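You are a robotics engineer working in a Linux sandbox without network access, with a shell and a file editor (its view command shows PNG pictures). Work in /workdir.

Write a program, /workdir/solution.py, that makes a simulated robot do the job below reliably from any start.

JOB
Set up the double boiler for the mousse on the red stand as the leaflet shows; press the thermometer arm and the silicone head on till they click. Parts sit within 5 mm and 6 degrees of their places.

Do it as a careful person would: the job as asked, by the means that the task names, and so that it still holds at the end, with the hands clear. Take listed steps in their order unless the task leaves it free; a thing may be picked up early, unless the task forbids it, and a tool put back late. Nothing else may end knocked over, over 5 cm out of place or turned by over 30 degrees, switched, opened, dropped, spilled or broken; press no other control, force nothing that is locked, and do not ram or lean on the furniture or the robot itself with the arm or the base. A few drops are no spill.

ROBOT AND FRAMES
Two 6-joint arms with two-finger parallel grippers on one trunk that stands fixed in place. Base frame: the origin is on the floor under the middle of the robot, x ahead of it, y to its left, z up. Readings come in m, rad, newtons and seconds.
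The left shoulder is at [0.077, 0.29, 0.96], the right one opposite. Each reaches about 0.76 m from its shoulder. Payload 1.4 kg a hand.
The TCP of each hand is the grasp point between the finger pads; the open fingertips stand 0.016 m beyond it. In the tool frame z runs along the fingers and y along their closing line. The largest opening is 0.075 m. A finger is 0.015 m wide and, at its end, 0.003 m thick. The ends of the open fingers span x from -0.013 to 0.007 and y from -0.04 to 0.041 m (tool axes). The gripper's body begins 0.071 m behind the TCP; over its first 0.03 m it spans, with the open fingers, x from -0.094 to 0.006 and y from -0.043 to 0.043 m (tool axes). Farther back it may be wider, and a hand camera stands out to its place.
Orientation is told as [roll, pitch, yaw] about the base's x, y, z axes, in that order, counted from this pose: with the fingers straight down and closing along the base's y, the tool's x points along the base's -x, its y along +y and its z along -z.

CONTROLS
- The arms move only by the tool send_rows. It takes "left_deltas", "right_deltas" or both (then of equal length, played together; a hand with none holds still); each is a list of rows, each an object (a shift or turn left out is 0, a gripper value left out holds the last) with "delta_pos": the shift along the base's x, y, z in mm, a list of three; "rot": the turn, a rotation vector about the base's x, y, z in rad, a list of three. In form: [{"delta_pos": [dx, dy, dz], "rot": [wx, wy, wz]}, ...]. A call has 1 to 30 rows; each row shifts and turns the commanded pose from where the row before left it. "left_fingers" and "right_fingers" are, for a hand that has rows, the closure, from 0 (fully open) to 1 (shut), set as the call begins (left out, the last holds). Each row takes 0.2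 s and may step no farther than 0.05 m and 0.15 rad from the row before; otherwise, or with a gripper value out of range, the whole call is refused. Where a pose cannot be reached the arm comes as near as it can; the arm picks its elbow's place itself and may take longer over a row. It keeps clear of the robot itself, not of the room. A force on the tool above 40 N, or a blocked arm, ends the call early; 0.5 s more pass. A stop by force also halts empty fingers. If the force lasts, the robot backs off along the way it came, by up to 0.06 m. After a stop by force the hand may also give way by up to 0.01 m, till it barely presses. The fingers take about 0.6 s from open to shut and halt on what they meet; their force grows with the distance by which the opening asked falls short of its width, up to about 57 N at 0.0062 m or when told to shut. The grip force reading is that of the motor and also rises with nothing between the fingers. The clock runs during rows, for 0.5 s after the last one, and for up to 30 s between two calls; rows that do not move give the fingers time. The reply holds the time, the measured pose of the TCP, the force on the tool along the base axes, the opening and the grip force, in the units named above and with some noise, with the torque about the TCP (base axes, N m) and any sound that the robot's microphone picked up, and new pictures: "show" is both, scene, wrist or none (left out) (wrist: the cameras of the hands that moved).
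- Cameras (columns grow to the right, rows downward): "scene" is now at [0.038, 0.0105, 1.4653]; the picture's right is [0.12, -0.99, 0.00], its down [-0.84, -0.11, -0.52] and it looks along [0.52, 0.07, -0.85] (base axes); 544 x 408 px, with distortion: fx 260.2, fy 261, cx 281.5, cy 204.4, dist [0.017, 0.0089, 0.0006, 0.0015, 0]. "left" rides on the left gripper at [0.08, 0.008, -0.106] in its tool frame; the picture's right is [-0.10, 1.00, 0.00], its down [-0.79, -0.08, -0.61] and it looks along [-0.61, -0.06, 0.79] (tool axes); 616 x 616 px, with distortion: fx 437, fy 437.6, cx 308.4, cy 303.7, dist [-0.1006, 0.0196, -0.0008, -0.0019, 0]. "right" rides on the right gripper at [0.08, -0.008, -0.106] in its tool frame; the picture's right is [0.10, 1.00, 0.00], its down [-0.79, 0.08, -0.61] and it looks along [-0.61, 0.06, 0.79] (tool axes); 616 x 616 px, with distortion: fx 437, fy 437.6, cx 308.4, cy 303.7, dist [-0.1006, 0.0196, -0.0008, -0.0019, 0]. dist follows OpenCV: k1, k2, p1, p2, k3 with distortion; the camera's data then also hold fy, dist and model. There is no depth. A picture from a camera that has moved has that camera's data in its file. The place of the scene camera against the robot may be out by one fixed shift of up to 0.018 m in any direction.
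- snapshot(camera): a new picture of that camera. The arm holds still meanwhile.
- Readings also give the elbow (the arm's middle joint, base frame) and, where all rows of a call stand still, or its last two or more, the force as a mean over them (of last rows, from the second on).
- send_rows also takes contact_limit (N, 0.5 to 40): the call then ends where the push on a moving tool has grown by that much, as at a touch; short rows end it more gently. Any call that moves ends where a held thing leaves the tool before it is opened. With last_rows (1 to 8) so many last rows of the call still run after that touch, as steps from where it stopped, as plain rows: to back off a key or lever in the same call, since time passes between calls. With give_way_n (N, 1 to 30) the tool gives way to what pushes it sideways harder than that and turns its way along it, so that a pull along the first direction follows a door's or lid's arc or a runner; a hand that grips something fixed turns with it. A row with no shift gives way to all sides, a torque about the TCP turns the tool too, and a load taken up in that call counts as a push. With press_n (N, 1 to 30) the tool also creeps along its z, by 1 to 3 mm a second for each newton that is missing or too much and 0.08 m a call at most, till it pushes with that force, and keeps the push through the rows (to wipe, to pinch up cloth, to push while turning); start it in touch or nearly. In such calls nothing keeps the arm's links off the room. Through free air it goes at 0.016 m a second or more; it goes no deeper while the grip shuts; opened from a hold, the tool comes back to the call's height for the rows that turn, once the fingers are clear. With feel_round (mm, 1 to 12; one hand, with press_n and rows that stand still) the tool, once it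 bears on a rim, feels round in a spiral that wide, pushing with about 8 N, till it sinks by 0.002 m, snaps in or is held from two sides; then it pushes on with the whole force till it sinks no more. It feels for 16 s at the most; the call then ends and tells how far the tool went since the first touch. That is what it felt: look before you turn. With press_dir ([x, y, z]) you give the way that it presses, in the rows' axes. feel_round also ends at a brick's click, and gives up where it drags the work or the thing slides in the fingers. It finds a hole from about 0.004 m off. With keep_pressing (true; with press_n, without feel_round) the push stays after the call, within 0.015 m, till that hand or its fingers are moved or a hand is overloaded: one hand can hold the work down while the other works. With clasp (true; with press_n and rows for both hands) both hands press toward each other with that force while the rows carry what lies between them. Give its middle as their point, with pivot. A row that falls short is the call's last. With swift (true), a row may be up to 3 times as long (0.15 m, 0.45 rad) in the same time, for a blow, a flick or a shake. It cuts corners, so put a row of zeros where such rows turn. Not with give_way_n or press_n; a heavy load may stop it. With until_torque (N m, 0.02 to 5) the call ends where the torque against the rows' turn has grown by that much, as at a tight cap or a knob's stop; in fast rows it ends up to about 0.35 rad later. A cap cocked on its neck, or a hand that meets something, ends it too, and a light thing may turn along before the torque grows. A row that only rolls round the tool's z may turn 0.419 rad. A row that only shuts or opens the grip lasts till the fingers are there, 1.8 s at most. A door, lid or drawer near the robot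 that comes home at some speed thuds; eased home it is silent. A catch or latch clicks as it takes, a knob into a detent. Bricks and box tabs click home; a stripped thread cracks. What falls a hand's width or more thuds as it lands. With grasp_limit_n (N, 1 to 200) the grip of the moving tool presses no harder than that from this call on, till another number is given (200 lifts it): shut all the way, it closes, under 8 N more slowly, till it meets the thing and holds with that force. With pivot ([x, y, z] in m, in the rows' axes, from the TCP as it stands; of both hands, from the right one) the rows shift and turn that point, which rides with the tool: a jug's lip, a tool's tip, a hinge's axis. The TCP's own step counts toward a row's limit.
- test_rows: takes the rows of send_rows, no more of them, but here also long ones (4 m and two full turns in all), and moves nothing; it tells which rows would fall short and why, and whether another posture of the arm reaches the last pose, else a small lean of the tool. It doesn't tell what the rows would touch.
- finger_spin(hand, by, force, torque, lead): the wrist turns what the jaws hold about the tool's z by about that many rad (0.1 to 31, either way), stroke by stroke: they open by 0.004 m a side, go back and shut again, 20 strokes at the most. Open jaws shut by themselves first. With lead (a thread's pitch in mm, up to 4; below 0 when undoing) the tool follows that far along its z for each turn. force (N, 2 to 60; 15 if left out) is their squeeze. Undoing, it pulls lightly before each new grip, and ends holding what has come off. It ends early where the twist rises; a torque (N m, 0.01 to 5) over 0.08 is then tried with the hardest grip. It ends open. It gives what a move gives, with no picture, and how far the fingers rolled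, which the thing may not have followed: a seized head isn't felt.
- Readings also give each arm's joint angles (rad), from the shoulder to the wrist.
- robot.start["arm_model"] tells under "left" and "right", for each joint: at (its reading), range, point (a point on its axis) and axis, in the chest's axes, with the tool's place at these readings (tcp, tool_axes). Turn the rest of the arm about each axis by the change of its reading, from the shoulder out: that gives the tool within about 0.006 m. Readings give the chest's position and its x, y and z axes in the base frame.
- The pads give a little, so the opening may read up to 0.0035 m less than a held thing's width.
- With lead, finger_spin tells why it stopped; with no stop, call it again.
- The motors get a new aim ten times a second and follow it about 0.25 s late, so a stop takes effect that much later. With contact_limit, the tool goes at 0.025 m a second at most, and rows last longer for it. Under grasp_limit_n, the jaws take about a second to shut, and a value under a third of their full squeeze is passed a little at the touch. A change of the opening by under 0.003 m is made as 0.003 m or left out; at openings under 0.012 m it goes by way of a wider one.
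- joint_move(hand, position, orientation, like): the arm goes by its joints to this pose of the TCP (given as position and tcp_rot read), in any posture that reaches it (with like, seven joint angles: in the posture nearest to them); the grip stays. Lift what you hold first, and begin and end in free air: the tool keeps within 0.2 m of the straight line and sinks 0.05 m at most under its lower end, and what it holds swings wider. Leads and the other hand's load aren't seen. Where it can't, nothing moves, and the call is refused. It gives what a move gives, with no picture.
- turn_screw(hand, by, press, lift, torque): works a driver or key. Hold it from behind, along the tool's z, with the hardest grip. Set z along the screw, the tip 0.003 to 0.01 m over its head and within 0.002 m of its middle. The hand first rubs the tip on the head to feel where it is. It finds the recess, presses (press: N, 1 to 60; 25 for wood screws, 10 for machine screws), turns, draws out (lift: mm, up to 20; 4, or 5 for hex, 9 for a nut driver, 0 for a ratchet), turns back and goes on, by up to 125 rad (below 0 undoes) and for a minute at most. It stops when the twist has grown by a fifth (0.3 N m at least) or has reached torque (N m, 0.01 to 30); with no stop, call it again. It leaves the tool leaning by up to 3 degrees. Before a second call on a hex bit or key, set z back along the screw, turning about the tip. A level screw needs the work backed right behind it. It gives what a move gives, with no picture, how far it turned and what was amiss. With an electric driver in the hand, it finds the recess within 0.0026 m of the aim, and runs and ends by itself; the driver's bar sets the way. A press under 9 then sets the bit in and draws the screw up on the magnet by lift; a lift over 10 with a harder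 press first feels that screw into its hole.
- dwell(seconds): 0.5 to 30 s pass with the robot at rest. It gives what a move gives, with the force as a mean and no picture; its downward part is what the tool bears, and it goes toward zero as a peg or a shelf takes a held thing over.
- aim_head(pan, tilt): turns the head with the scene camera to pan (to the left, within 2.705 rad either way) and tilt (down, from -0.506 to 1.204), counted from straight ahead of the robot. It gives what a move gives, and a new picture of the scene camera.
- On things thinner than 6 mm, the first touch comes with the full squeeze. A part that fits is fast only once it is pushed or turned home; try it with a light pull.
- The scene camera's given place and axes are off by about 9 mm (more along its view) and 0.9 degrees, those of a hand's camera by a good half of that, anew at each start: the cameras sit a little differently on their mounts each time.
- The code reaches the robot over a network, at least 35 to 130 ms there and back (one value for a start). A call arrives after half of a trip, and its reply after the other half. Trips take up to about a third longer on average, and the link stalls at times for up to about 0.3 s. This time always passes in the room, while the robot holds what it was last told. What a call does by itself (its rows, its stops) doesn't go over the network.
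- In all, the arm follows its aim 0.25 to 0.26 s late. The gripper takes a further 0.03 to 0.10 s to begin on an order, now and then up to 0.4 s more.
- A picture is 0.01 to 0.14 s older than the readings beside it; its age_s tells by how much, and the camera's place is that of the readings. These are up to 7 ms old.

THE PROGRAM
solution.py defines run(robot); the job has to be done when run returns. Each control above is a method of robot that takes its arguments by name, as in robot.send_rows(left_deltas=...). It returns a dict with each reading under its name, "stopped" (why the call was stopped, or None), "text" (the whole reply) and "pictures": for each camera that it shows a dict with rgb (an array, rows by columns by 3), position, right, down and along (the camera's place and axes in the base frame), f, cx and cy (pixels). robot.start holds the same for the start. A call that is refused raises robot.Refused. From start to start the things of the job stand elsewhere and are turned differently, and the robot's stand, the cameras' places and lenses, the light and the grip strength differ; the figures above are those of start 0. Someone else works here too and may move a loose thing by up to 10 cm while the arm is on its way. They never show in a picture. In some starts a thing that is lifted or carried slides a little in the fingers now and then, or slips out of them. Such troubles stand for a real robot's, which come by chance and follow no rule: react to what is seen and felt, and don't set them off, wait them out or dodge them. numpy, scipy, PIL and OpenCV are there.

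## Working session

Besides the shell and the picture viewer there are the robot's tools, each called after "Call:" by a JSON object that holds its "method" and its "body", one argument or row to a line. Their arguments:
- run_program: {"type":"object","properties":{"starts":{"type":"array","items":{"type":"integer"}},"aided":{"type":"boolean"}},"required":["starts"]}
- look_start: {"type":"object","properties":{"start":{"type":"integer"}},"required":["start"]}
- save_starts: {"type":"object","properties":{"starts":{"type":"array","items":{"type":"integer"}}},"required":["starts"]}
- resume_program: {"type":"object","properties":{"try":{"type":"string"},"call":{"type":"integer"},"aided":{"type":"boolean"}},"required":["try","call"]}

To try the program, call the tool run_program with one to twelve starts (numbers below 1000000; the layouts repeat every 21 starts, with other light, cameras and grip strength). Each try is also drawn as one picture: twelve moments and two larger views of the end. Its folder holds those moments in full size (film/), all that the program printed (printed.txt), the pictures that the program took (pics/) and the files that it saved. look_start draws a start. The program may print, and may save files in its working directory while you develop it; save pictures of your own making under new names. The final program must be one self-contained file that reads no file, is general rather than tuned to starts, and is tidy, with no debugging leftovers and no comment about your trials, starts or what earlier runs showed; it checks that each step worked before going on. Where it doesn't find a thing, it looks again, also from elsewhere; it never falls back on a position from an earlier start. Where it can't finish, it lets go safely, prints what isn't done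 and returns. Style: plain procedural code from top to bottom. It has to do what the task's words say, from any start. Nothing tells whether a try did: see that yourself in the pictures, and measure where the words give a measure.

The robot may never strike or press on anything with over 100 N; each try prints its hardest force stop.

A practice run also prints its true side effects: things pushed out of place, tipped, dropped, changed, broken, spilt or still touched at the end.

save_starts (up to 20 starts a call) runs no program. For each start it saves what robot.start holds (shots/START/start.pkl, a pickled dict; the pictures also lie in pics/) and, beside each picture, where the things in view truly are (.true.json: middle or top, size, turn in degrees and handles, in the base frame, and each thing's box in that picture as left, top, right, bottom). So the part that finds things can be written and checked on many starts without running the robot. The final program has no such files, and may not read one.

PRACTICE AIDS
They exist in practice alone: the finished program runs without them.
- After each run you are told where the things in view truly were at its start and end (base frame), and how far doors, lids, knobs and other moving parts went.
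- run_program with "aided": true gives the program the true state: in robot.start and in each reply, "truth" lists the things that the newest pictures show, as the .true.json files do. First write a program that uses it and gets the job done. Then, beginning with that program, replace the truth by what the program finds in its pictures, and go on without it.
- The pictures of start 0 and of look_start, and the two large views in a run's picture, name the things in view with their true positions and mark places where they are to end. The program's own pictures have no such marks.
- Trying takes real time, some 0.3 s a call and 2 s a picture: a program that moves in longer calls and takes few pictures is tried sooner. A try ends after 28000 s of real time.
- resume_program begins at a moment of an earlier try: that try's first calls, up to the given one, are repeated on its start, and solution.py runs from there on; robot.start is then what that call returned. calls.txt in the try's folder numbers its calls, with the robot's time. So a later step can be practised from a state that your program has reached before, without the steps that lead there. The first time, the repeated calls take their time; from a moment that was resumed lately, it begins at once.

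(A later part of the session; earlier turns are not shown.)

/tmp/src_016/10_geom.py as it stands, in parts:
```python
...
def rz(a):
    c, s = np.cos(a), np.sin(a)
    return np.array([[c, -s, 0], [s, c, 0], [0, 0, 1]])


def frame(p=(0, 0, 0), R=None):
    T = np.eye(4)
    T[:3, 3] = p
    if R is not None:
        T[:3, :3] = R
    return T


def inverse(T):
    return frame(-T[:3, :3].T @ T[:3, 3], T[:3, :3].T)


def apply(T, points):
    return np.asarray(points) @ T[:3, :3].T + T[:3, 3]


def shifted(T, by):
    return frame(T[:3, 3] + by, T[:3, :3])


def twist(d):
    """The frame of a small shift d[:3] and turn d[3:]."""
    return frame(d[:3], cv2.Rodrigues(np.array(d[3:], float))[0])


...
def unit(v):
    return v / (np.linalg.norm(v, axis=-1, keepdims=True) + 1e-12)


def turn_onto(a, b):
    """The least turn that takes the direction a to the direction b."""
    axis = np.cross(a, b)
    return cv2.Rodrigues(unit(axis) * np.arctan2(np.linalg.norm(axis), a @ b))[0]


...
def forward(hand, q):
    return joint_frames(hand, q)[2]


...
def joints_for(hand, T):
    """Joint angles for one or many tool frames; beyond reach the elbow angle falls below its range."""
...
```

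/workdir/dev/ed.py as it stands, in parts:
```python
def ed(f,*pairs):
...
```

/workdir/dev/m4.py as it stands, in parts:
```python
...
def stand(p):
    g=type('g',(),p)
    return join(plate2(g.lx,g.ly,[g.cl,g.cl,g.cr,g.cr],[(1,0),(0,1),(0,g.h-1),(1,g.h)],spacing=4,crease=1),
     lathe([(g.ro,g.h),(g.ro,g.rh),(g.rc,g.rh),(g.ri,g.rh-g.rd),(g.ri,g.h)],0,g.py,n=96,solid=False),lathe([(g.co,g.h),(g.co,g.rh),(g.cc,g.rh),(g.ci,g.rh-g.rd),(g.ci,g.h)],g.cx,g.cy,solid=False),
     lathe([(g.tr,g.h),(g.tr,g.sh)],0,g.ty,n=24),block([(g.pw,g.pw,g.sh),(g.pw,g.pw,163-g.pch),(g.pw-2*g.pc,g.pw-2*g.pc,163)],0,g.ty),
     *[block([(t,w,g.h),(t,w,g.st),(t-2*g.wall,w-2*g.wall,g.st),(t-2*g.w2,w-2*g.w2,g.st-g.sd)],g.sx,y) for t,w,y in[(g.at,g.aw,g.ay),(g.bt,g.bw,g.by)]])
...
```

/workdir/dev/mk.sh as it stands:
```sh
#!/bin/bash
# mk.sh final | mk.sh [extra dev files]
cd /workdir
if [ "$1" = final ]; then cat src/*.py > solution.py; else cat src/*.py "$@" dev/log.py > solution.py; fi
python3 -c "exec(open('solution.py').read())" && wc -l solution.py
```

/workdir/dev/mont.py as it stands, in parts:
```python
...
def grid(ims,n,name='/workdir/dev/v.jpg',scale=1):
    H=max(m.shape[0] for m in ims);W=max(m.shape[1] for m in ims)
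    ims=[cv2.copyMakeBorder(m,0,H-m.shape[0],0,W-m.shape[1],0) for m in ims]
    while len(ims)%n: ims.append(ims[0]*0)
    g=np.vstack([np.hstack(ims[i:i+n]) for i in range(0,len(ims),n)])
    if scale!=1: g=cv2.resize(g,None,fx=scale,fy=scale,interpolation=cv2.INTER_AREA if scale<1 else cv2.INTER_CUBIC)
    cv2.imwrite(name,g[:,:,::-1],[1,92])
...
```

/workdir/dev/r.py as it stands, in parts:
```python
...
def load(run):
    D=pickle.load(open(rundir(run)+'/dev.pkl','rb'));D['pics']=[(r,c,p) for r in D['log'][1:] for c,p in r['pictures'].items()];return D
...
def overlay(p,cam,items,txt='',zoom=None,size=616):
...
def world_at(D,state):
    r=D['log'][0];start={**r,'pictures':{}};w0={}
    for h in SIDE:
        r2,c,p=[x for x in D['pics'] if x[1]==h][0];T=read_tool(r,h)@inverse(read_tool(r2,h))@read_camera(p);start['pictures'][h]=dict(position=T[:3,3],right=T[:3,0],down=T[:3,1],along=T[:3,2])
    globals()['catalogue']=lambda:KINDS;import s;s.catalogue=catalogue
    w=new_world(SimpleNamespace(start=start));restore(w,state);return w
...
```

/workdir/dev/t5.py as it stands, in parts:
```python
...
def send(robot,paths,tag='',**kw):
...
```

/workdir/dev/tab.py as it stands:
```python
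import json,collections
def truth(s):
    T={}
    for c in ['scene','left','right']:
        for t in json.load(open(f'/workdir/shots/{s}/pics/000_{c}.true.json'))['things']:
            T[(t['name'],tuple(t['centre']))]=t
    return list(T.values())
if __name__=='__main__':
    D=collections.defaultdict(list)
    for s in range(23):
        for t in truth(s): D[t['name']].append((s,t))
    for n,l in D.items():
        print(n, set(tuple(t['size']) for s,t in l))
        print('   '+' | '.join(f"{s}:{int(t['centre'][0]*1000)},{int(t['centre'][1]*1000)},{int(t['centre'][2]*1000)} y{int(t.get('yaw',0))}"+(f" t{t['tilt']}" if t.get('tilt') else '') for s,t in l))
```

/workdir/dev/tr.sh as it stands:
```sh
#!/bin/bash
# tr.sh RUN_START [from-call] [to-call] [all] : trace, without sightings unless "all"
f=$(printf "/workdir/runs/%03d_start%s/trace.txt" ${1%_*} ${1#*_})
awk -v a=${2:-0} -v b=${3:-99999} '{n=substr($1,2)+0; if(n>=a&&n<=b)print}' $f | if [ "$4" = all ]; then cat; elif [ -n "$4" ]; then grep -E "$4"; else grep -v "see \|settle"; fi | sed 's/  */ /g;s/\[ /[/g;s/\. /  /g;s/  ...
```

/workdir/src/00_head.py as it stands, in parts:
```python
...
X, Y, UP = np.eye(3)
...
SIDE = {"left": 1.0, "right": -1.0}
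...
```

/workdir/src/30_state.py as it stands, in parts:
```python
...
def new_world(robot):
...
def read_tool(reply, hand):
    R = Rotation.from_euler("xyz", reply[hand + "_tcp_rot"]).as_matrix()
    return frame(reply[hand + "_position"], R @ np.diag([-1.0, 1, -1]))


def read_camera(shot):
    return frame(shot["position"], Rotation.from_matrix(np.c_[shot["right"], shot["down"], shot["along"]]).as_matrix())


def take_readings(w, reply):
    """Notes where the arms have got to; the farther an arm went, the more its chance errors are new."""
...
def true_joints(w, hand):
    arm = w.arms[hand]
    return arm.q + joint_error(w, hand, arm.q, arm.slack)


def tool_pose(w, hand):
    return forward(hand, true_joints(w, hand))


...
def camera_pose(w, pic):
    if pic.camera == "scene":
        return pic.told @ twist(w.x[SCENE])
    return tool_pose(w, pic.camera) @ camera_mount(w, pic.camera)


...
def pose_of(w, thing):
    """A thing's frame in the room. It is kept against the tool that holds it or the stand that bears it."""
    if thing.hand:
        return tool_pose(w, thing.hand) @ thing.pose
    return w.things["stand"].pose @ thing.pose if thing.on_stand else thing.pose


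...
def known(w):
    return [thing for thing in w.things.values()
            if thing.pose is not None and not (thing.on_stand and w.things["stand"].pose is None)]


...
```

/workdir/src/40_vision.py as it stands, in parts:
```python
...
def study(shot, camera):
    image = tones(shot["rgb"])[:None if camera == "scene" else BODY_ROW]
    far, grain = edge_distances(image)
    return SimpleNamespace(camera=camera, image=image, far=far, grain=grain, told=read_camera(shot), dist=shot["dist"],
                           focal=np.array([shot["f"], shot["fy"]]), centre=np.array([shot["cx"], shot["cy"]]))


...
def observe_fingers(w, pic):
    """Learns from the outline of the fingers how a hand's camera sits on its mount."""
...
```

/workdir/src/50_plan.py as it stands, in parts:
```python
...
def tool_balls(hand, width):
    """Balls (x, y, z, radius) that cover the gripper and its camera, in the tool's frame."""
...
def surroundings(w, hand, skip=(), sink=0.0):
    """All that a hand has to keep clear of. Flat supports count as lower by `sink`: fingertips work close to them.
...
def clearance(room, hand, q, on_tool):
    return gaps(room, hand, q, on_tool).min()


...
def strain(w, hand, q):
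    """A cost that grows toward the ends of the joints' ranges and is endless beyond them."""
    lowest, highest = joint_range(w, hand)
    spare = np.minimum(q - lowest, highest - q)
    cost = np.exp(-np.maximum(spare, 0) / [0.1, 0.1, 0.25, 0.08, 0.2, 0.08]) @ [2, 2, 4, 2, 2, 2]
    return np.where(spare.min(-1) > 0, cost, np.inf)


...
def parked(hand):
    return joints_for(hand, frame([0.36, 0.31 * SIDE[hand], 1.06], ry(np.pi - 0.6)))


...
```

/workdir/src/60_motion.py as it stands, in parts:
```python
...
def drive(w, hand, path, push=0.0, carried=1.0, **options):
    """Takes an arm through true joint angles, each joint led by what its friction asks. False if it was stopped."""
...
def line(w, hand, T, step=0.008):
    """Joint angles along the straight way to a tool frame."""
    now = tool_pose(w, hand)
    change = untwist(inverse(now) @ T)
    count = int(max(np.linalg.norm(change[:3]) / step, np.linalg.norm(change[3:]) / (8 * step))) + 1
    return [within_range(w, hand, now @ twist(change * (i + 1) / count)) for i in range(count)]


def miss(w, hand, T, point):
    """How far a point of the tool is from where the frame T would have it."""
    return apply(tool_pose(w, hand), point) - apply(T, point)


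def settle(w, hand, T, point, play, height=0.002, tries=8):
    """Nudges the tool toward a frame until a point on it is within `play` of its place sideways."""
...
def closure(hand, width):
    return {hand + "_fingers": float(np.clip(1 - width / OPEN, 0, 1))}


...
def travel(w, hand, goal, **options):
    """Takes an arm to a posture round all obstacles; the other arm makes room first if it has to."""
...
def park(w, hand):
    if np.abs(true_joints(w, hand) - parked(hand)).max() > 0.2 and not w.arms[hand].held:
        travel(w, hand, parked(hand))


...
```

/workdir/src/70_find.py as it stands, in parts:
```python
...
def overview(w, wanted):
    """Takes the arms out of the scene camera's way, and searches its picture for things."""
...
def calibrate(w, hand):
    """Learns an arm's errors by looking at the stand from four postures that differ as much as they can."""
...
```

```bash
cd /workdir/dev && cat c2.py c3.py r.py ed.py; ./tr.sh 18_6 180 212 "MOVE|settle|fingers|SETBACK|REPLY"; ./tr.sh 18_6 440 460 "MOVE|settle|fingers|SETBACK|REPLY"
```

```text
from r import *
D=load(sys.argv[1]);A={h:read_tool(D['log'][0],h) for h in SIDE};want=eval(sys.argv[2])
for c,e in enumerate(D['log'][1:],1):
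    k=e['call'][1]
    for h in SIDE:
        if h+'_deltas' not in k: continue
        T=A[h]
        for r in k[h+'_deltas']: T=frame(T[:3,3]+np.array(r['delta_pos'])/1000,twist(np.r_[0,0,0,r.get('rot',[0,0,0])])[:3,:3]@T[:3,:3])
        M=read_tool(e,h)
        if c in want: print(c,h,len(k[h+'_deltas']),'dp',((T-M)[:3,3]*1000).round(),'dq',((joints_for(h,T)-joints_for(h,M))*1000).round(),'p',(M[:3,3]*1000).round(1),'F',e[h+'_contact_force'],e.get('heard',''),(e['stopped'] or '')[:60])
        A[h]=M if e['stopped'] else T
# c3.py RUN CALL.. : nearest solids to the tool at the end of a call, in the tool's frame
from r import *
D=load(sys.argv[1])
for c in map(int,sys.argv[2:]):
    st=[e['state'] for e in D['log'][:c+1] if 'state' in e][-1];w=world_at(D,st);d=D['log'][c]['drive'];h=d['h'];wd=D['log'][c][h+'_width'];T=forward(h,d['q'])
    B=arm_balls(h,d['q'],tool_balls(h,wd));out=[]
    for t in known(w):
        if t.hand: continue
        g=(distances(gather(solids_of(w,[t])),B[:,:3])-B[:,3]).min(0);k=g.argmin();E=apply(pose_of(w,t),t.kind.edges[:,:3]);e=E[np.linalg.norm(E-B[k,:3],axis=1).argmin()]
        out.append((round(g[k]*1000,1),t.name,'ball',(np.r_[apply(inverse(T),B[k,:3]),B[k,3]]*1000).round(),'pt',(apply(inverse(T),e)*1000).round()))
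    print(c,h,wd,'tip z',round((B[:,2]-B[:,3]).min()*1000,1));[print('  ',*o) for o in sorted(out,key=lambda o:o[0])[:4]]
from s import *
def rundir(run):
    a=str(run).split('_');return sorted(glob.glob('/workdir/runs/%s_start%s'%('%03d'%int(a[0]) if a[0] else '*',a[1] if a[1:] else '*')))[-1]
def load(run):
    D=pickle.load(open(rundir(run)+'/dev.pkl','rb'));D['pics']=[(r,c,p) for r in D['log'][1:] for c,p in r['pictures'].items()];return D
def shot(p): return {**p,'rgb':cv2.imdecode(p['rgb'],1)}
KINDS=catalogue()
def overlay(p,cam,items,txt='',zoom=None,size=616):
    p=shot(p);pic=SimpleNamespace(dist=p['dist'],focal=np.array([p['f'],p['fy']]),centre=np.array([p['cx'],p['cy']]))
    U=[project(pic,apply(T,showing(KINDS[n] if isinstance(n,str) else n,inverse(T)[:3,3])[:,:3])) for n,T,_ in items]
    z,o=size/616,np.zeros(2)
    if zoom is not None and U:
        u=np.clip(U[zoom],0,615);z=np.clip(size*.8/(np.ptp(u,axis=0).max()+1),z,4);o=np.clip((u.min(0)+u.max(0))/2-size/2/z,0,616-size/z)
    m=cv2.warpAffine((255*(p['rgb']/255.)**.7).astype('u1'),np.array([[z,0,-z*o[0]],[0,z,-z*o[1]]]),(size,size),flags=cv2.INTER_CUBIC)
    for u,(n,T,q) in zip(U,items):
        for v in (u-o)*z: cv2.circle(m,tuple((np.clip(v,-99,999)*16).astype(int)),10,(0,255,0) if q>.55 else (255,0,255),-1,cv2.LINE_AA,4)
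    m=np.ascontiguousarray(m if cam=='scene' else m[::-1,::-1]);cv2.putText(m,txt,(5,20),0,.6,(255,255,0),2);return m
def world_at(D,state):
    r=D['log'][0];start={**r,'pictures':{}};w0={}
    for h in SIDE:
        r2,c,p=[x for x in D['pics'] if x[1]==h][0];T=read_tool(r,h)@inverse(read_tool(r2,h))@read_camera(p);start['pictures'][h]=dict(position=T[:3,3],right=T[:3,0],down=T[:3,1],along=T[:3,2])
    globals()['catalogue']=lambda:KINDS;import s;s.catalogue=catalogue
    w=new_world(SimpleNamespace(start=start));restore(w,state);return w
def restore(w,st,things=True):
    w.x[:66]=st['x'][:66];w.P[:66]=0;w.P[:,:66]=0;w.P[:66,:66]=st['P'][:66,:66]
    for h,a in st['arms'].items(): w.arms[h].__dict__.update(a)
    if things:
        w.P=st['P'].copy();w.__dict__.update(st['misc']);w.greys={c:list(g) for c,g in st.get('greys',w.greys).items()}
        for n,v in st['things'].items():
            t=w.things[n];t.pose,t.hand,t.merits=v[:3];t.__dict__.update(v[3] if v[3:] else {});t.merits=list(t.merits or [])
            if t.hand: w.arms[t.hand].held=t
if __name__=='__main__':
    D=load(sys.argv[1]);ims=[];a=sys.argv[3:]+[None]*3
    for i in eval(sys.argv[2]):
        r,c,p=D['pics'][i];it={}
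        for e in D['ev']:
            if e[0]==i and (e[1] not in it or e[3]>it[e[1]][2]): it[e[1]]=e[1:]
        k=[j for j,n in enumerate(it) if a[2] and n.endswith(a[2])]
        ims.append(overlay(p,c,list(it.values()) if a[2]!='raw' else [],f'{i} {c}',zoom=k[0] if k else None,size=int(a[1] or 400)))
    grid(ims,int(a[0] or 4))
def ed(f,*pairs):
    import glob
    f=glob.glob('/workdir/src/'+f+'*')[0] if f[0].isdigit() else '/workdir/'+f
    s=open(f).read()
    for a,b in zip(pairs[::2],pairs[1::2]):
        if isinstance(a,tuple):
            i=s.index(a[0]);j=s.index(a[1],i+1) if a[1] else len(s);s=s[:i]+b+s[j:]
        else:
            assert s.count(a)==1,(f,s.count(a),a);s=s.replace(a,b)
    open(f,'w').write(s)
[181 p71] MOVE chunk 2 left final True cost 5.0 grip [0 0 5.] from [471.4 236.4 741.3] to [583.5 156.8 787.7] q [9 37 109 13 93 10.] [17 65 44 56 103 42.]
[186 p73] settle True n0 [-0.1 1.4 -0.5] bias [1.4 -2.4 -7.6 4.5 -0.7 1.5]
[191 p73] settle False n4 [3.4 -0.8 5.1] bias [1.6 17.4 -4 3.1 3.4 5.1]
[193 p73] fingers left 52 -> 51.8 0.1
[194 p73] SETBACK the fingers did not get hold of the chunk 2
[197 p74] MOVE chunk 2 left final True cost 5.2 grip [0 0 5.] from [472.5 235.8 740.4] to [583.4 157.2 787.7] q [9 38 108 14 92 9.] [17 65 45 56 103 42.]
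[203 p76] settle True n2 [-0.9 0.5 -0.2] bias [-0.1 -2.4 -8.1 5.1 1.6 -1.1]
[208 p76] settle False n4 [3.4 -0.9 4.4] bias [1.6 14.8 -1.3 1 10.2 -0.6]
[209 p76] REPLY stopped in row 1 (left hand): the force on the tool passed its limit at 40 N (the readings are from after the stop); the commanded pose is now the measure
[209 p76] fingers left 0 -> 28.7 0.1
[446 p140] settle True n6 [-1.9 0.6 -3.4] bias [-4.7 -25 1.3 -9.1 -11.3 -9.2]
[451 p140] settle False n4 [6.8 -0.6 1.4] bias [-3.3 -25 11.5 -11.9 -10.3 -4.3]
[453 p140] fingers left 44 -> 43.9 0.1
[454 p140] SETBACK the fingers did not get hold of the th arm
[457 p141] MOVE th arm left final False cost 44.7 grip [0 1 7.] from [403.3 218.4 741.6] to [458.6 307.9 740 ] q [10 38 107 33 93 48.] [-1 46 91 37 90 -5.]
```

```bash
cd /workdir/dev && python3 c2.py 18_6 "list(range(184,194))+list(range(200,212))+list(range(438,453))"; python3 c3.py 18_6 187 191 208 447 451
```

```text
184 left 1 dp [2. 4. 6.] dq [ -7. -17.   3.  -5.  12.  12.] p [465.9 249.6 852.9] F [4.3, -1.5, -0.7]  
185 left 4 dp [-4.  1. -9.] dq [ -6.  18.  10. -13. -11.  -6.] p [466.5 250.2 792.6] F [0.1, -1.1, 1.4]  
186 left 1 dp [-4.  2. -9.] dq [ -7.  18.  10. -10. -12.  -6.] p [467.  250.1 792.6] F [0.0, -0.7, 2.1]  
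187 left 8 dp [ -7.  -3. -13.] dq [  9.  25.  17. -20.  -3.   9.] p [468.9 245.2 764.9] F [-2.0, 0.9, 4.1]  
188 left 2 dp [ -9.   2. -16.] dq [  4.  36.  15. -19.  15.  -4.] p [470.2 248.  764.1] F [-3.6, 1.6, 6.9]  
189 left 2 dp [-10.   2. -19.] dq [  2.  42.  17. -20.  16.  15.] p [470.2 248.1 763.9] F [-5.9, 1.7, 6.9]  
190 left 2 dp [-12.   3. -22.] dq [  3.  49.  13. -12.  17.  16.] p [470.4 247.5 763.2] F [-4.6, 2.8, 10.9]  
191 left 2 dp [ -7.   3. -18.] dq [  3.  56. -22.  23.  20.  18.] p [470.3 247.1 763.4] F [-10.4, 2.5, 8.4]  
192 left 2 dp [-3.  0. -7.] dq [ 3. 18. -3.  1.  6.  4.] p [470.6 247.  764. ] F [-3.5, 1.2, 4.4]  
193 left 6 dp [-3.  0. -7.] dq [ 2. 18. -3.  1.  6.  4.] p [470.6 246.9 764. ] F [-2.8, 1.5, 4.8]  
200 left 4 dp [-2.  2. -8.] dq [-7. 20.  0. -4. -7. -5.] p [464.  248.6 787.7] F [-0.1, -1.3, 1.9]  
201 left 1 dp [-3.  2. -8.] dq [-6. 19.  1. -4. -6. -4.] p [464.3 249.1 787.6] F [0.2, -0.4, 2.3]  
202 left 2 dp [ 7.  0. 15.] dq [  1. -28. -18.  21.  11.   8.] p [470.6 247.1 796.4] F [-0.8, 1.1, -3.3]  
203 left 2 dp [-4. -2. -2.] dq [ 4.  2.  6.  3. -6. -5.] p [466.2 246.7 793.9] F [1.3, -0.7, 0.9]  
204 left 8 dp [ -7.   0. -14.] dq [  6.  28.  15. -18.   8.  -8.] p [469.4 245.8 764.7] F [-4.0, 1.9, 8.1]  
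205 left 2 dp [ -9.   3. -18.] dq [  6.  38.  18. -25.  21.  -0.] p [469.7 245.8 764.2] F [-4.5, 2.2, 8.5]  
206 left 2 dp [-11.   3. -20.] dq [  7.  43.  19. -24.  26.  -1.] p [470.2 246.1 763.5] F [-7.1, 2.6, 11.7]  
207 left 2 dp [-13.   3. -22.] dq [  7.  50.  18. -19.  26.   2.] p [470.5 246.1 763.2] F [-7.0, 3.6, 12.2]  
208 left 2 dp [-20.   5. -24.] dq [ 8. 56.  7. 26. 30. -0.] p [470.4 246.  762.7] F [-8.9, 3.7, 13.2]  
209 left 6 dp [-19.   5. -17.] dq [ 5. 38.  9. 30. 24.  3.] p [468.7 246.2 756.5] F [-2.3, -1.3, 3.6]  stopped in row 1 (left hand): the force on the tool passed i
210 left 7 dp [ 7. -2. 15.] dq [ -2. -25. -23.  19.  -9.  -3.] p [486.2 243.4 807.2] F [-1.0, -0.3, -2.3]  
211 left 1 dp [ 8. -2. 15.] dq [ -2. -25. -22.  16.  -8.  -3.] p [485.9 243.4 807.2] F [-0.5, -0.2, -1.2]  
438 left 1 dp [  18.  -37. -101.] dq [  91.  257.   13. -282.   20.  135.] p [410.4 230.8 846.8] F [-4.6, 1.0, 0.3]  
439 left 3 dp [  10.  -36. -105.] dq [  89.  296.  -49. -251.   13.  136.] p [409.  222.7 792. ] F [1.0, 0.2, 1.9]  
440 left 1 dp [   9.  -36. -104.] dq [  89.  297.  -50. -243.   13.  136.] p [410.4 222.5 791.7] F [0.5, 0.9, 1.2]  
441 left 3 dp [ 15. -32. -93.] dq [  89.  257.  -31. -256.   39.  135.] p [406.5 225.  788.5] F [4.5, -0.1, -0.9]  
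442 left 2 dp [ 15. -32. -92.] dq [  90.  258.  -34. -253.   36.  118.] p [402.9 227.7 787.9] F [4.1, -0.1, -1.6]  
443 left 2 dp [ 10. -32. -92.] dq [  91.  256.  -28. -239.   32.  132.] p [395.  228.8 790.4] F [5.1, -0.6, -0.1]  
444 left 3 dp [ 16. -32. -93.] dq [  88.  258.  -29. -261.   38.  128.] p [402.7 227.9 790.2] F [4.8, -0.4, -1.6]  
445 left 2 dp [ 17. -32. -89.] dq [  88.  253.  -39. -243.   37.  127.] p [399.1 229.  791.9] F [0.7, 0.1, -2.6]  
446 left 2 dp [ 21. -34. -90.] dq [  88.  252.  -34. -268.   33.  133.] p [402.5 228.3 791.1] F [1.8, 0.8, -1.3]  
447 left 7 dp [   7.  -32. -110.] dq [  87.  337. -105. -224.   20.  119.] p [400.6 229.  755.1] F [1.7, 0.0, 6.2]  
448 left 2 dp [ 19. -34. -94.] dq [  87.  282.  -81. -243.   29.  139.] p [400.9 228.7 755.6] F [4.7, 0.3, -0.3]  
449 left 2 dp [ 27. -35. -87.] dq [  86.  271.  -97. -232.   33.  134.] p [409.9 228.  757.8] F [0.0, -0.4, -1.7]  
450 left 2 dp [ 12. -34. -93.] dq [  90.  284.  -84. -208.   27.  142.] p [398.  229.7 757. ] F [3.3, -0.5, -1.2]  
451 left 2 dp [ 27. -36. -88.] dq [  88.  273.  -93. -236.   33.  139.] p [411.8 228.3 761.3] F [-0.3, -0.5, -2.3]  
452 left 2 dp [  13.  -32. -102.] dq [  84.  319. -107. -209.   25.  130.] p [411.5 228.8 760.9] F [0.4, -0.5, 0.5]  
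187 left 0.0518 tip z 748.2
   12.3 chunk 2 ball [ 3. 28. 14.  2.] pt [ 5. 14. 19.]
   15.7 bowl ball [-81. -35. -85.  18.] pt [-90. -43. -55.]
   22.1 cup ball [ -1.  35. -32.   7.] pt [ 27.  34. -29.]
   30.5 pot ball [-71. -35. -58.   4.] pt [-86. -45. -28.]
191 left 0.0518 tip z 746.7
   12.1 chunk 2 ball [ 3. 28. 14.  2.] pt [ 5. 14. 17.]
   15.1 bowl ball [-81. -35. -85.  18.] pt [-91. -43. -56.]
   22.4 cup ball [ -1.  35. -32.   7.] pt [ 28.  36. -32.]
   29.7 pot ball [-71. -35. -58.   4.] pt [-86. -45. -29.]
208 left 0.0515 tip z 745.9
   11.9 chunk 2 ball [ 3. 28. 14.  2.] pt [ 4. 14. 17.]
   14.7 bowl ball [-81. -35. -85.  18.] pt [-91. -43. -57.]
   22.0 cup ball [ -1.  35. -32.   7.] pt [ 27.  34. -32.]
   29.5 pot ball [-71. -34. -58.   4.] pt [-86. -45. -29.]
447 left 0.0439 tip z 739.3
   10.0 thermometer arm ball [  3. -24.  14.   2.] pt [  3. -12.  14.]
   10.3 platter ball [  3. -24.   9.   2.] pt [  9. -35.   8.]
   43.0 bowl ball [ -87.  -44. -166.   42.] pt [-104.  -92. -100.]
   51.6 pot ball [-81. -35. -85.  18.] pt [-104.  -99.  -71.]
451 left 0.0439 tip z 744.8
   7.5 platter ball [  3. -24.  14.   2.] pt [  9. -31.  14.]
   8.6 thermometer arm ball [-4. 24. 14.  2.] pt [-4. 14. 19.]
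   40.3 bowl ball [-81. -35. -85.  18.] pt [-99. -88. -85.]
   48.6 pot ball [-81. -35. -85.  18.] pt [-101.  -94.  -60.]
```

```bash
cd /workdir/dev && python3 r.py 18_6 "[72,73,76,139,140]" 3 500; ls /workdir/runs/018_start6/ /workdir/runs/018_start6/film
```

```text
/workdir/runs/018_start6/:
calls.txt
dev.pkl
film
film.png
pics
printed.txt
solution.py
trace.txt

/workdir/runs/018_start6/film:
00_0s.png
01_35s.png
02_122s.png
03_205s.png
04_279s.png
05_353s.png
06_497s.png
07_637s.png
08_759s.png
09_868s.png
10_992s.png
11_1082s.png
```

```bash
cd /workdir/dev && W=420 ./tr.sh 18_6 0 999 "REPLY" | head; cat > c4.py <<'E'
from r import *
D=load(sys.argv[1])
for c in eval(sys.argv[2]):
    d=D['log'][c].get('drive')
    if d: print(c,d['h'],d['n'],'move',((d['goal']-d['q0'])*1000).round(),'short',((d['goal']-d['q'])*1000).round(),'b',(d['bias']*1000).round(),'fr',(d['fr']*1000).round())
E
python3 c4.py 18_6 "list(range(185,193))+list(range(441,453))" | sed 's/\.//g;s/  */ /g'
```

```text
[209 p76] REPLY stopped in row 1 (left hand): the force on the tool passed its limit at 40 N (the readings are from after the stop); the commanded pose is now the measured one []
[593 p171] REPLY stopped in row 7 (left hand): the held thing left the tool; the commanded pose is now the measured one []
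185 left 4 move [ -3 124 70 -182 -8 -6] short [ 2 -4 2 -3 -3 3] b [ 1 -1 -8 6 0 0] fr [ 8 23 16 15 10 10]
187 left 8 move [ 2 76 25 -101 -1 4] short [-0 5 8 -9 2 -2] b [ 1 -2 -8 5 -1 1] fr [ 8 22 16 15 11 10]
188 left 2 move [ -0 13 10 -19 2 -2] short [ 0 13 2 -3 2 4] b [ 1 -1 -5 1 0 1] fr [ 8 23 18 17 10 9]
189 left 2 move [ 0 13 2 -3 2 4] short [ 0 13 2 -2 2 3] b [ 1 4 -4 0 1 2] fr [ 8 25 18 18 11 9]
190 left 2 move [ 0 13 2 -2 2 3] short [ 0 13 -2 7 2 3] b [ 1 9 -3 -0 2 3] fr [ 8 28 19 18 11 9]
191 left 2 move [ 0 13 -2 7 2 3] short [ 0 12 -0 4 3 3] b [ 1 13 -4 2 2 4] fr [ 8 31 18 17 12 10]
192 left 2 move [0 0 0 0 0 0] short [ 0 1 1 -1 2 -1] b [ 2 17 -4 3 3 5] fr [ 8 33 18 18 12 10]
441 left 3 move [ 2 -30 39 -10 28 3] short [ 2 -29 22 -2 21 -1] b [ -8 -22 -11 6 -23 -9] fr [10 12 16 27 8 13]
442 left 2 move [ 2 -29 22 -2 21 -1] short [ 2 -22 5 3 6 1] b [ -7 -25 -3 5 -16 -10] fr [10 18 20 27 12 13]
443 left 2 move [ 2 -22 5 3 6 1] short [ 2 -20 6 -33 4 1] b [ -6 -25 -1 6 -14 -9] fr [10 22 21 27 13 13]
444 left 3 move [ 2 -20 6 -33 4 1] short [ 1 -13 0 2 3 -0] b [ -6 -25 1 -4 -13 -9] fr [10 26 23 21 14 13]
445 left 2 move [ 1 -13 0 2 3 -0] short [ 1 -11 1 -15 1 2] b [ -6 -25 1 -4 -12 -9] fr [10 29 23 20 14 13]
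446 left 2 move [ 1 -11 1 -15 1 2] short [ 1 -10 -0 -1 -0 -2] b [ -5 -25 1 -9 -11 -8] fr [10 31 23 18 15 13]
447 left 7 move [ 1 62 27 -100 -0 -3] short [ 1 -28 12 -12 1 7] b [ -5 -25 1 -9 -11 -9] fr [10 33 23 18 15 12]
448 left 2 move [ 1 -21 14 -21 1 6] short [ 1 -12 -1 -4 0 1] b [ -4 -25 6 -13 -11 -7] fr [10 28 25 20 15 11]
449 left 2 move [ 1 -12 -1 -4 0 1] short [ 1 -10 10 12 1 2] b [ -4 -25 5 -14 -11 -6] fr [10 30 25 21 15 11]
450 left 2 move [ 1 -10 10 12 1 2] short [ 1 -6 -8 -9 1 2] b [ -4 -25 9 -10 -11 -6] fr [10 32 24 19 15 12]
451 left 2 move [ 1 -6 -8 -9 1 2] short [ 1 -3 16 4 0 2] b [ -4 -25 6 -13 -10 -5] fr [10 33 22 17 15 12]
452 left 2 move [0 0 0 0 0 0] short [ 0 -1 -0 0 1 1] b [ -3 -25 11 -12 -10 -4] fr [10 34 19 16 15 12]
```

View /workdir/dev/v.jpg

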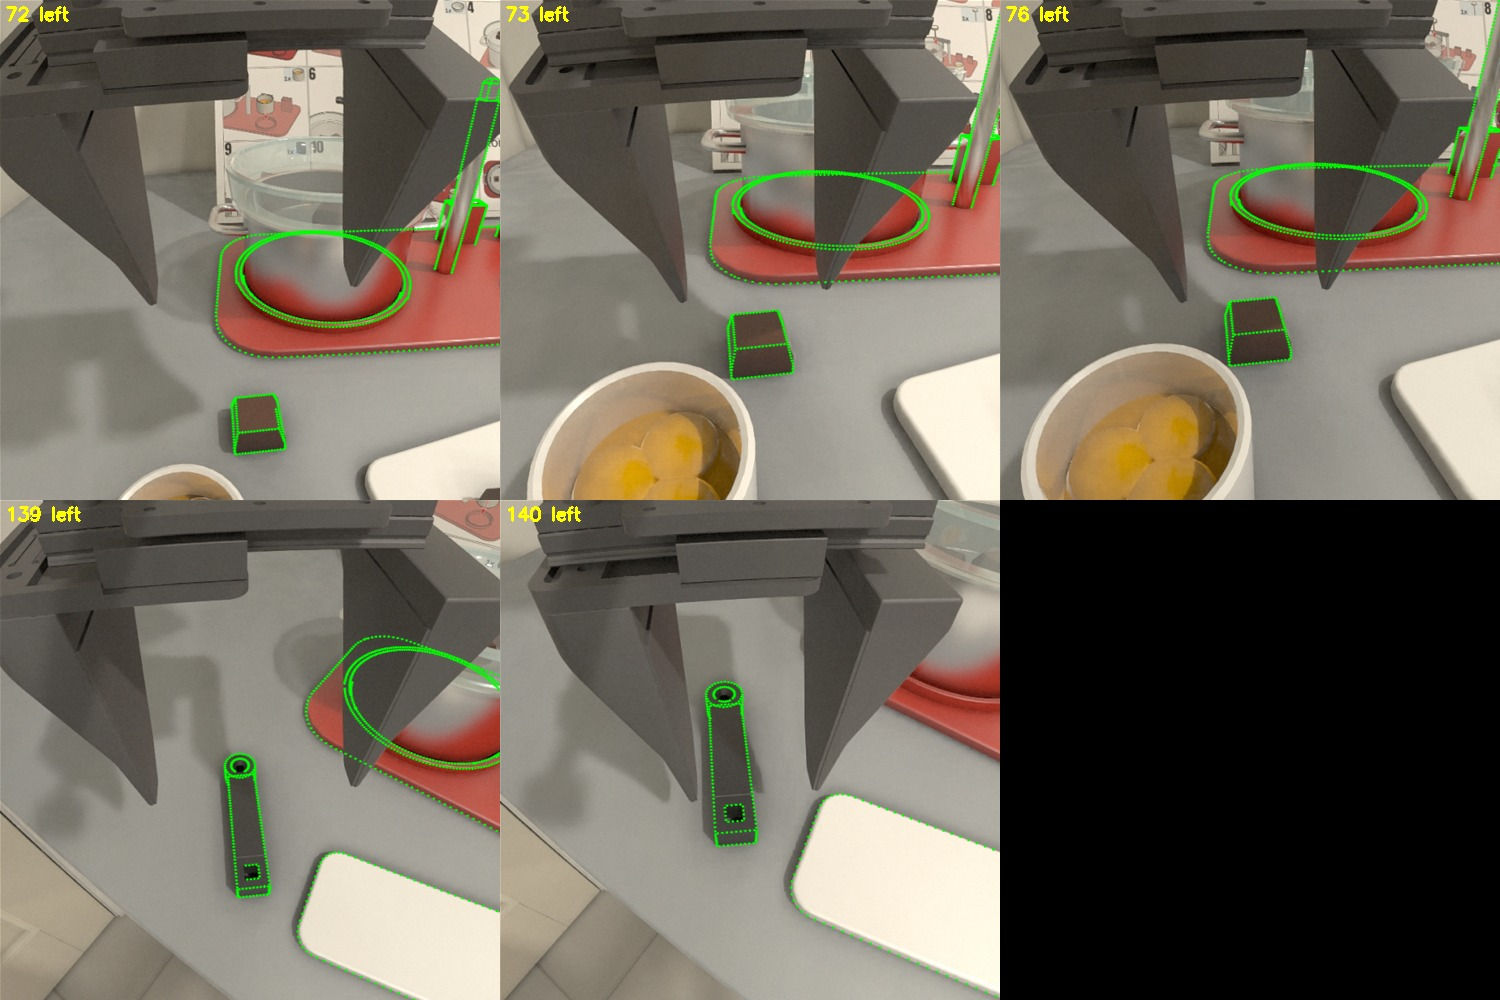

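```bash
cd /workdir/dev && cat > o.py <<'E'
# o.py RUN "[pics]" cols size : overlay of all known things as believed when the picture was taken
from r import *
D=load(sys.argv[1]);ims=[]
for i in eval(sys.argv[2]):
    r,c,p=D['pics'][i];w=world_at(D,r['state']);C=inverse(camera_pose(w,SimpleNamespace(camera=c,told=read_camera(p))))
    ims.append(overlay(p,c,[(t.name,C@pose_of(w,t),1) for t in known(w) if (C@pose_of(w,t))[2,3]>.05 and t.name!='leaflet'],f'{i} {c}',size=int(sys.argv[4])))
grid(ims,int(sys.argv[3]))
E
python3 o.py 18_6 "[73,76]" 2 600; python3 - <<'E'
import sys;sys.argv=['x']
from r import *
D=load('18_6')
for c,e in enumerate(D['log']):
    if 'reach' in e['text'] and c: print(c,[l[:300] for l in e['text'].split('\n') if 'reach' in l])
for c in (186,201,211):
    print(c,[(t['name'],np.round(np.array(t['centre'])*1000)) for t in D['log'][c].get('truth',[]) if t['name'] in('yolk cup','small glass bowl','chocolate chunk')])
E
```

```text
213 ["left hand out of reach, approached as far as the arm can: row 13 (row 13: the arm can't take that pose from this posture; short by 0.005 m and 0.017 rad)"]
186 [('small glass bowl', array([608., 184., 815.])), ('chocolate chunk', array([471., 248., 748.])), ('chocolate chunk', array([626., 174., 795.])), ('chocolate chunk', array([407., 142., 756.])), ('yolk cup', array([405., 280., 761.]))]
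201 [('small glass bowl', array([609., 184., 815.])), ('chocolate chunk', array([471., 248., 748.])), ('chocolate chunk', array([627., 173., 795.])), ('chocolate chunk', array([407., 142., 756.])), ('yolk cup', array([405., 280., 761.]))]
211 [('small glass bowl', array([609., 184., 815.])), ('chocolate chunk', array([471., 247., 748.])), ('chocolate chunk', array([626., 173., 795.])), ('chocolate chunk', array([407., 142., 756.])), ('yolk cup', array([405., 280., 761.]))]
```

View /workdir/dev/v.jpg

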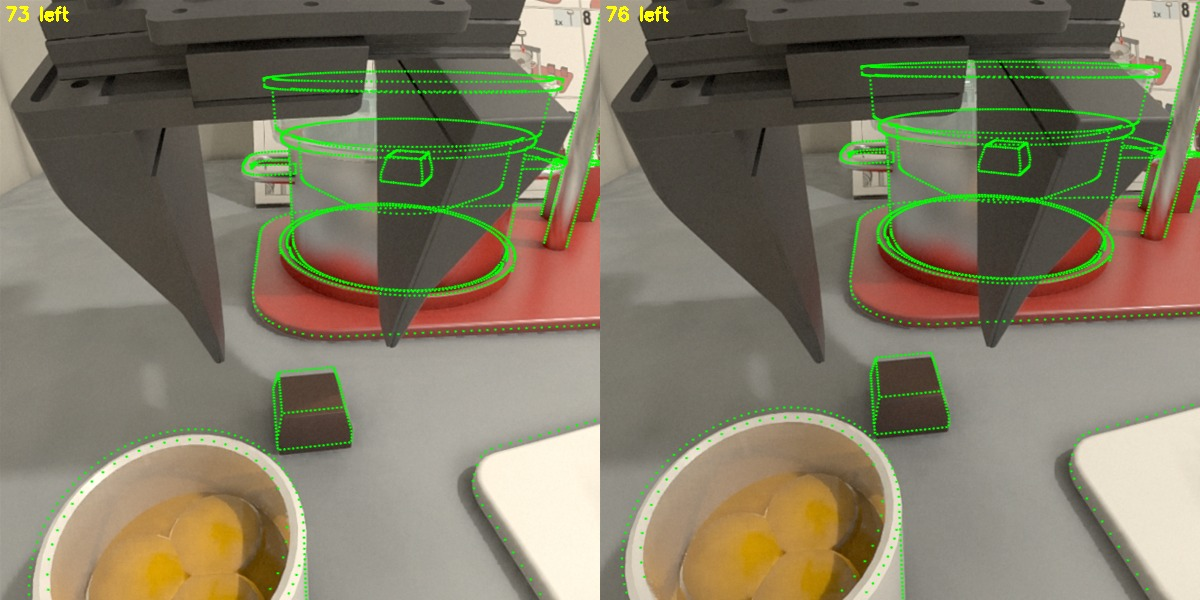

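```bash
cd /workdir/dev && python3 - <<'E'
import sys;sys.argv=['x']
from r import *
D=load('18_6');A={h:read_tool(D['log'][0],h) for h in SIDE}
for c,e in enumerate(D['log'][1:216],1):
    k=e['call'][1]
    for h in SIDE:
        if h+'_deltas' not in k: continue
        T=A[h]
        for i,r in enumerate(k[h+'_deltas']):
            T=frame(T[:3,3]+np.array(r['delta_pos'])/1000,twist(np.r_[0,0,0,r.get('rot',[0,0,0])])[:3,:3]@T[:3,:3])
            if c==213 and 9<i<15: print(i+1,np.round(joints_for(h,T),3).tolist())
        M=read_tool(e,h)
        if c==213: print('meas',np.round(joints_for(h,M),3).tolist(),len(k[h+'_deltas']),e['stopped'])
        A[h]=M if e['stopped'] else T
s=pickle.load(open('/workdir/shots/6/start.pkl','rb'));m=s['arm_model']['left'];print(m['joints'] if 'joints' in m else m)
E
grep -l "out of reach" /workdir/runs/*/calls.txt | head; grep -h "reach" /workdir/runs/01[3-9]*/trace.txt | cut -c1-250 | head
```

```text
11 [0.209, 0.989, 0.605, 1.251, 1.825, 0.61]
12 [0.227, 1.132, 0.332, 1.397, 1.851, 0.666]
13 [0.241, 1.196, 0.215, 1.461, 1.87, 0.707]
14 [0.258, 1.178, 0.409, 1.267, 1.879, 0.73]
15 [0.269, 1.164, 0.516, 1.177, 1.885, 0.745]
meas [0.228, 1.099, 0.363, 1.363, 1.84, 0.66] 20 None
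{'at': [0.12933, 0.04346, 0.0, 1.61199, 1.48458, 1.58092, 0.12758], 'range': [[-2.58309, 3.01942], [-1.53589, 2.05949], [0.0, 0.0], [0.03491, 3.05433], [-1.53589, 1.53589], [0.03491, 3.10669], [-2.05949, 2.05949]], 'point': [[0.06, 0.3, -0.0409], [0.0798, 0.2974, 0.0], [0.0798, 0.2974, 0.0], [0.0912, 0.2959, 0.2638], [0.3383, 0.2638, 0.3028], [0.3776, 0.2587, 0.2289], [0.3385, 0.2641, 0.1935]], 'axis': [[0.0, 0.0, -1.0], [0.1291, 0.9916, 0.0], [0.0, 0.0, 0.0], [0.1291, 0.9916, 0.0], [0.1291, 0.9916, 0.0], [0.9916, -0.1291, 0.0015], [-0.0028, -0.0099, 0.9999]], 'slides': [False, False, False, False, False, False, False], 'tcp': [0.2949, 0.2655, 0.0624], 'tool_axes': [[-1.0, 0.0019, -0.0028], [0.0018, 1.0, 0.0099], [0.0028, 0.0099, -0.9999]]}
[180 t437 p72] SETBACK no grip reaches the chunk 1
[180 t437 p72] SETBACK no grip reaches the chunk 1
[180 t437 p72] SETBACK no grip reaches the chunk 1
[180 t437 p72] SETBACK no grip reaches the chunk 1
[180 t437 p72] SETBACK no grip reaches the chunk 1
[180 t437 p72] SETBACK no grip reaches the chunk 1
[180 t437 p72] SETBACK no grip reaches the chunk 1
[285 t712 p107] SETBACK no grip reaches the chunk 1
[285 t712 p107] SETBACK no grip reaches the chunk 1
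[285 t712 p107] SETBACK no grip reaches the chunk 1
```

```bash
cd /workdir/dev && python3 - <<'E'
from ed import ed
ed('30','''    w.heard += str(reply.get("heard", ""))
''','''    w.heard += str(reply.get("heard", ""))
''','''def weight_torque(''','''def send(w, rows, **options):
    """Plays rows for one or both hands. After a stop the motors aim at where the arm has got to."""
    reply = take_readings(w, w.robot.send_rows(**{hand + "_deltas": rows[hand] for hand in rows}, **options))
    reply["whole"] = not reply["stopped"] and "out of reach" not in reply["text"]
    for hand in rows:
        if not reply["whole"]:
            w.arms[hand].aim = w.arms[hand].q
        if not reply["whole"] and not reply["stopped"]:
            with suppress(w.robot.Refused):
                w.robot.joint_move(hand=hand, position=reply[hand + "_position"], orientation=reply[hand + "_tcp_rot"],
                                   like=reply[hand + "_joint angles"])
    return reply


def weight_torque(''')
ed('00','from functools','from contextlib import suppress\nfrom functools')
ed('40',('    still = {("left"','    return [study'),'''    still = {"left" if camera == "scene" else camera: [{"delta_pos": [0, 0, 0]}] for camera in cameras}
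    reply = send(w, still, show="scene" if "scene" in cameras else "wrist")
''')
ed('60',('        reply = take_readings(w, w.robot.send_rows','    arm.aim, arm.way'),'''        if not send(w, {hand: rows[i:i + 30]}, **options)["whole"]:
            return False
''')
ed('80',('    rows = [{"delta_pos": [0, 0, 0]}] * 6','def release'),'''    """Opens or shuts the fingers at rest; False if that was stopped."""
    return send(w, {hand: [{"delta_pos": [0, 0, 0]}] * 6}, **closure(hand, width), grasp_limit_n=force)["whole"]


''')
E
cat > probe.py <<'E'

def run(robot):
    w=new_world(robot);print([k for k in robot.start])
    for hand in SIDE: observe_fingers(w, study(w.robot.start["pictures"][hand], hand))
    stand,leaflet,*_=w.things.values();overview(w,[stand,leaflet]);h='left';calibrate(w,h);w.clutter=.10;arm=w.arms[h]
    W=.05
    P=[((-.707,0,.707),(z-20,y,z)) for z in(0,-25,-45,-58,-70) for y in (3,11,19,27) if y<14-z/3]
    P+=[((0,.93,.36),(x,5-.36*z,z)) for z in(-10,-30,-48,-62) for x in(0,-22,-45,-70) if x>z-15]
    P+=[((.9,0,.43),(5,y,z)) for z,y in[(-15,3),(-35,8),(-55,10)]]
    for n,p in P:
        n=unit(np.array(n));p=np.array(p)/1000+[0,W/2,0];tip=apply(stand.pose,[0,-.02775,.163]);room=surroundings(w,h);best=(1e9,)
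        for a in np.arange(0,6.28,.1):
            R=rz(a)@turn_onto(n,-UP);T=frame(tip-R@p,R);q=joints_for(h,shifted(T,.035*UP))
            c=strain(w,h,q)+strain(w,h,joints_for(h,T))
            if c<best[0] and clearance(room,h,q,tool_balls(h,W))>.004: best=(c,T,q)
        if best[0]>1e8: print('no',n,p);continue
        _,T,q=best;travel(w,h,q,**closure(h,W));settle(w,h,shifted(T,.028*UP),p,.0015);b=arm.bias.copy();out=[]
        for d in (20,14,8,2,-4,-10):
            drive(w,h,line(w,h,shifted(T,d/1000*UP),.002));m=miss(w,h,shifted(T,d/1000*UP),p);out.append(round(m[2]*1000))
            if m[2]>.005: break
        u=apply(inverse(tool_pose(w,h)),tip)
        print((p*1000-[0,W*500,0]).round(),'tip at',(u*1000-[0,W*500,0]).round(),'out',round((u-p)@n*1000,1),out)
        drive(w,h,line(w,h,shifted(T,.035*UP)))
    park(w,h);r=send(w,{h:[{'delta_pos':[0,0,0]}]});q0=arm.q
    for i in range(2):
        r=take_readings(w,robot.joint_move(hand=h,position=list(np.array(r[h+'_position'])+[0,0,.05*i]),orientation=r[h+'_tcp_rot'],like=r[h+'_joint angles']));print('jm',(arm.q-q0)*1000,r['text'][:100])
        arm.aim=joints_for(h,shifted(forward(h,q0),.05*i*UP))
        for s in (1,-1,1,-1): drive(w,h,[parked(h)+.05*s]*3);print((parked(h)+.05*s-true_joints(w,h))*1000)
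        r=send(w,{h:[{'delta_pos':[0,0,0]}]});q0=arm.q
E
./mk.sh dev/probe.py; python3 - <<'E'
import pickle;print(list(pickle.load(open('/workdir/shots/1/start.pkl','rb'))))
from tab import truth
print([(s,round([t for t in truth(s) if t['name']=='pot stand'][0]['centre'][0],2)) for s in range(21)])
E
```

```text
2017 solution.py
['stopped', 'text', 't', 'left_position', 'left_tcp_rot', 'left_contact_force', 'left_wrist_torque', 'left_width', 'left_grasp_force', 'left_joint angles', 'left_elbow', 'right_position', 'right_tcp_rot', 'right_contact_force', 'right_wrist_torque', 'right_width', 'right_grasp_force', 'right_joint angles', 'right_elbow', 'chest position', 'chest axes', 'head pan, tilt', 'pictures', 'arm_model']
[(0, 0.58), (1, 0.47), (2, 0.47), (3, 0.52), (4, 0.48), (5, 0.55), (6, 0.6), (7, 0.48), (8, 0.47), (9, 0.52), (10, 0.56), (11, 0.48), (12, 0.59), (13, 0.48), (14, 0.56), (15, 0.49), (16, 0.42), (17, 0.54), (18, 0.45), (19, 0.53), (20, 0.52)]
```

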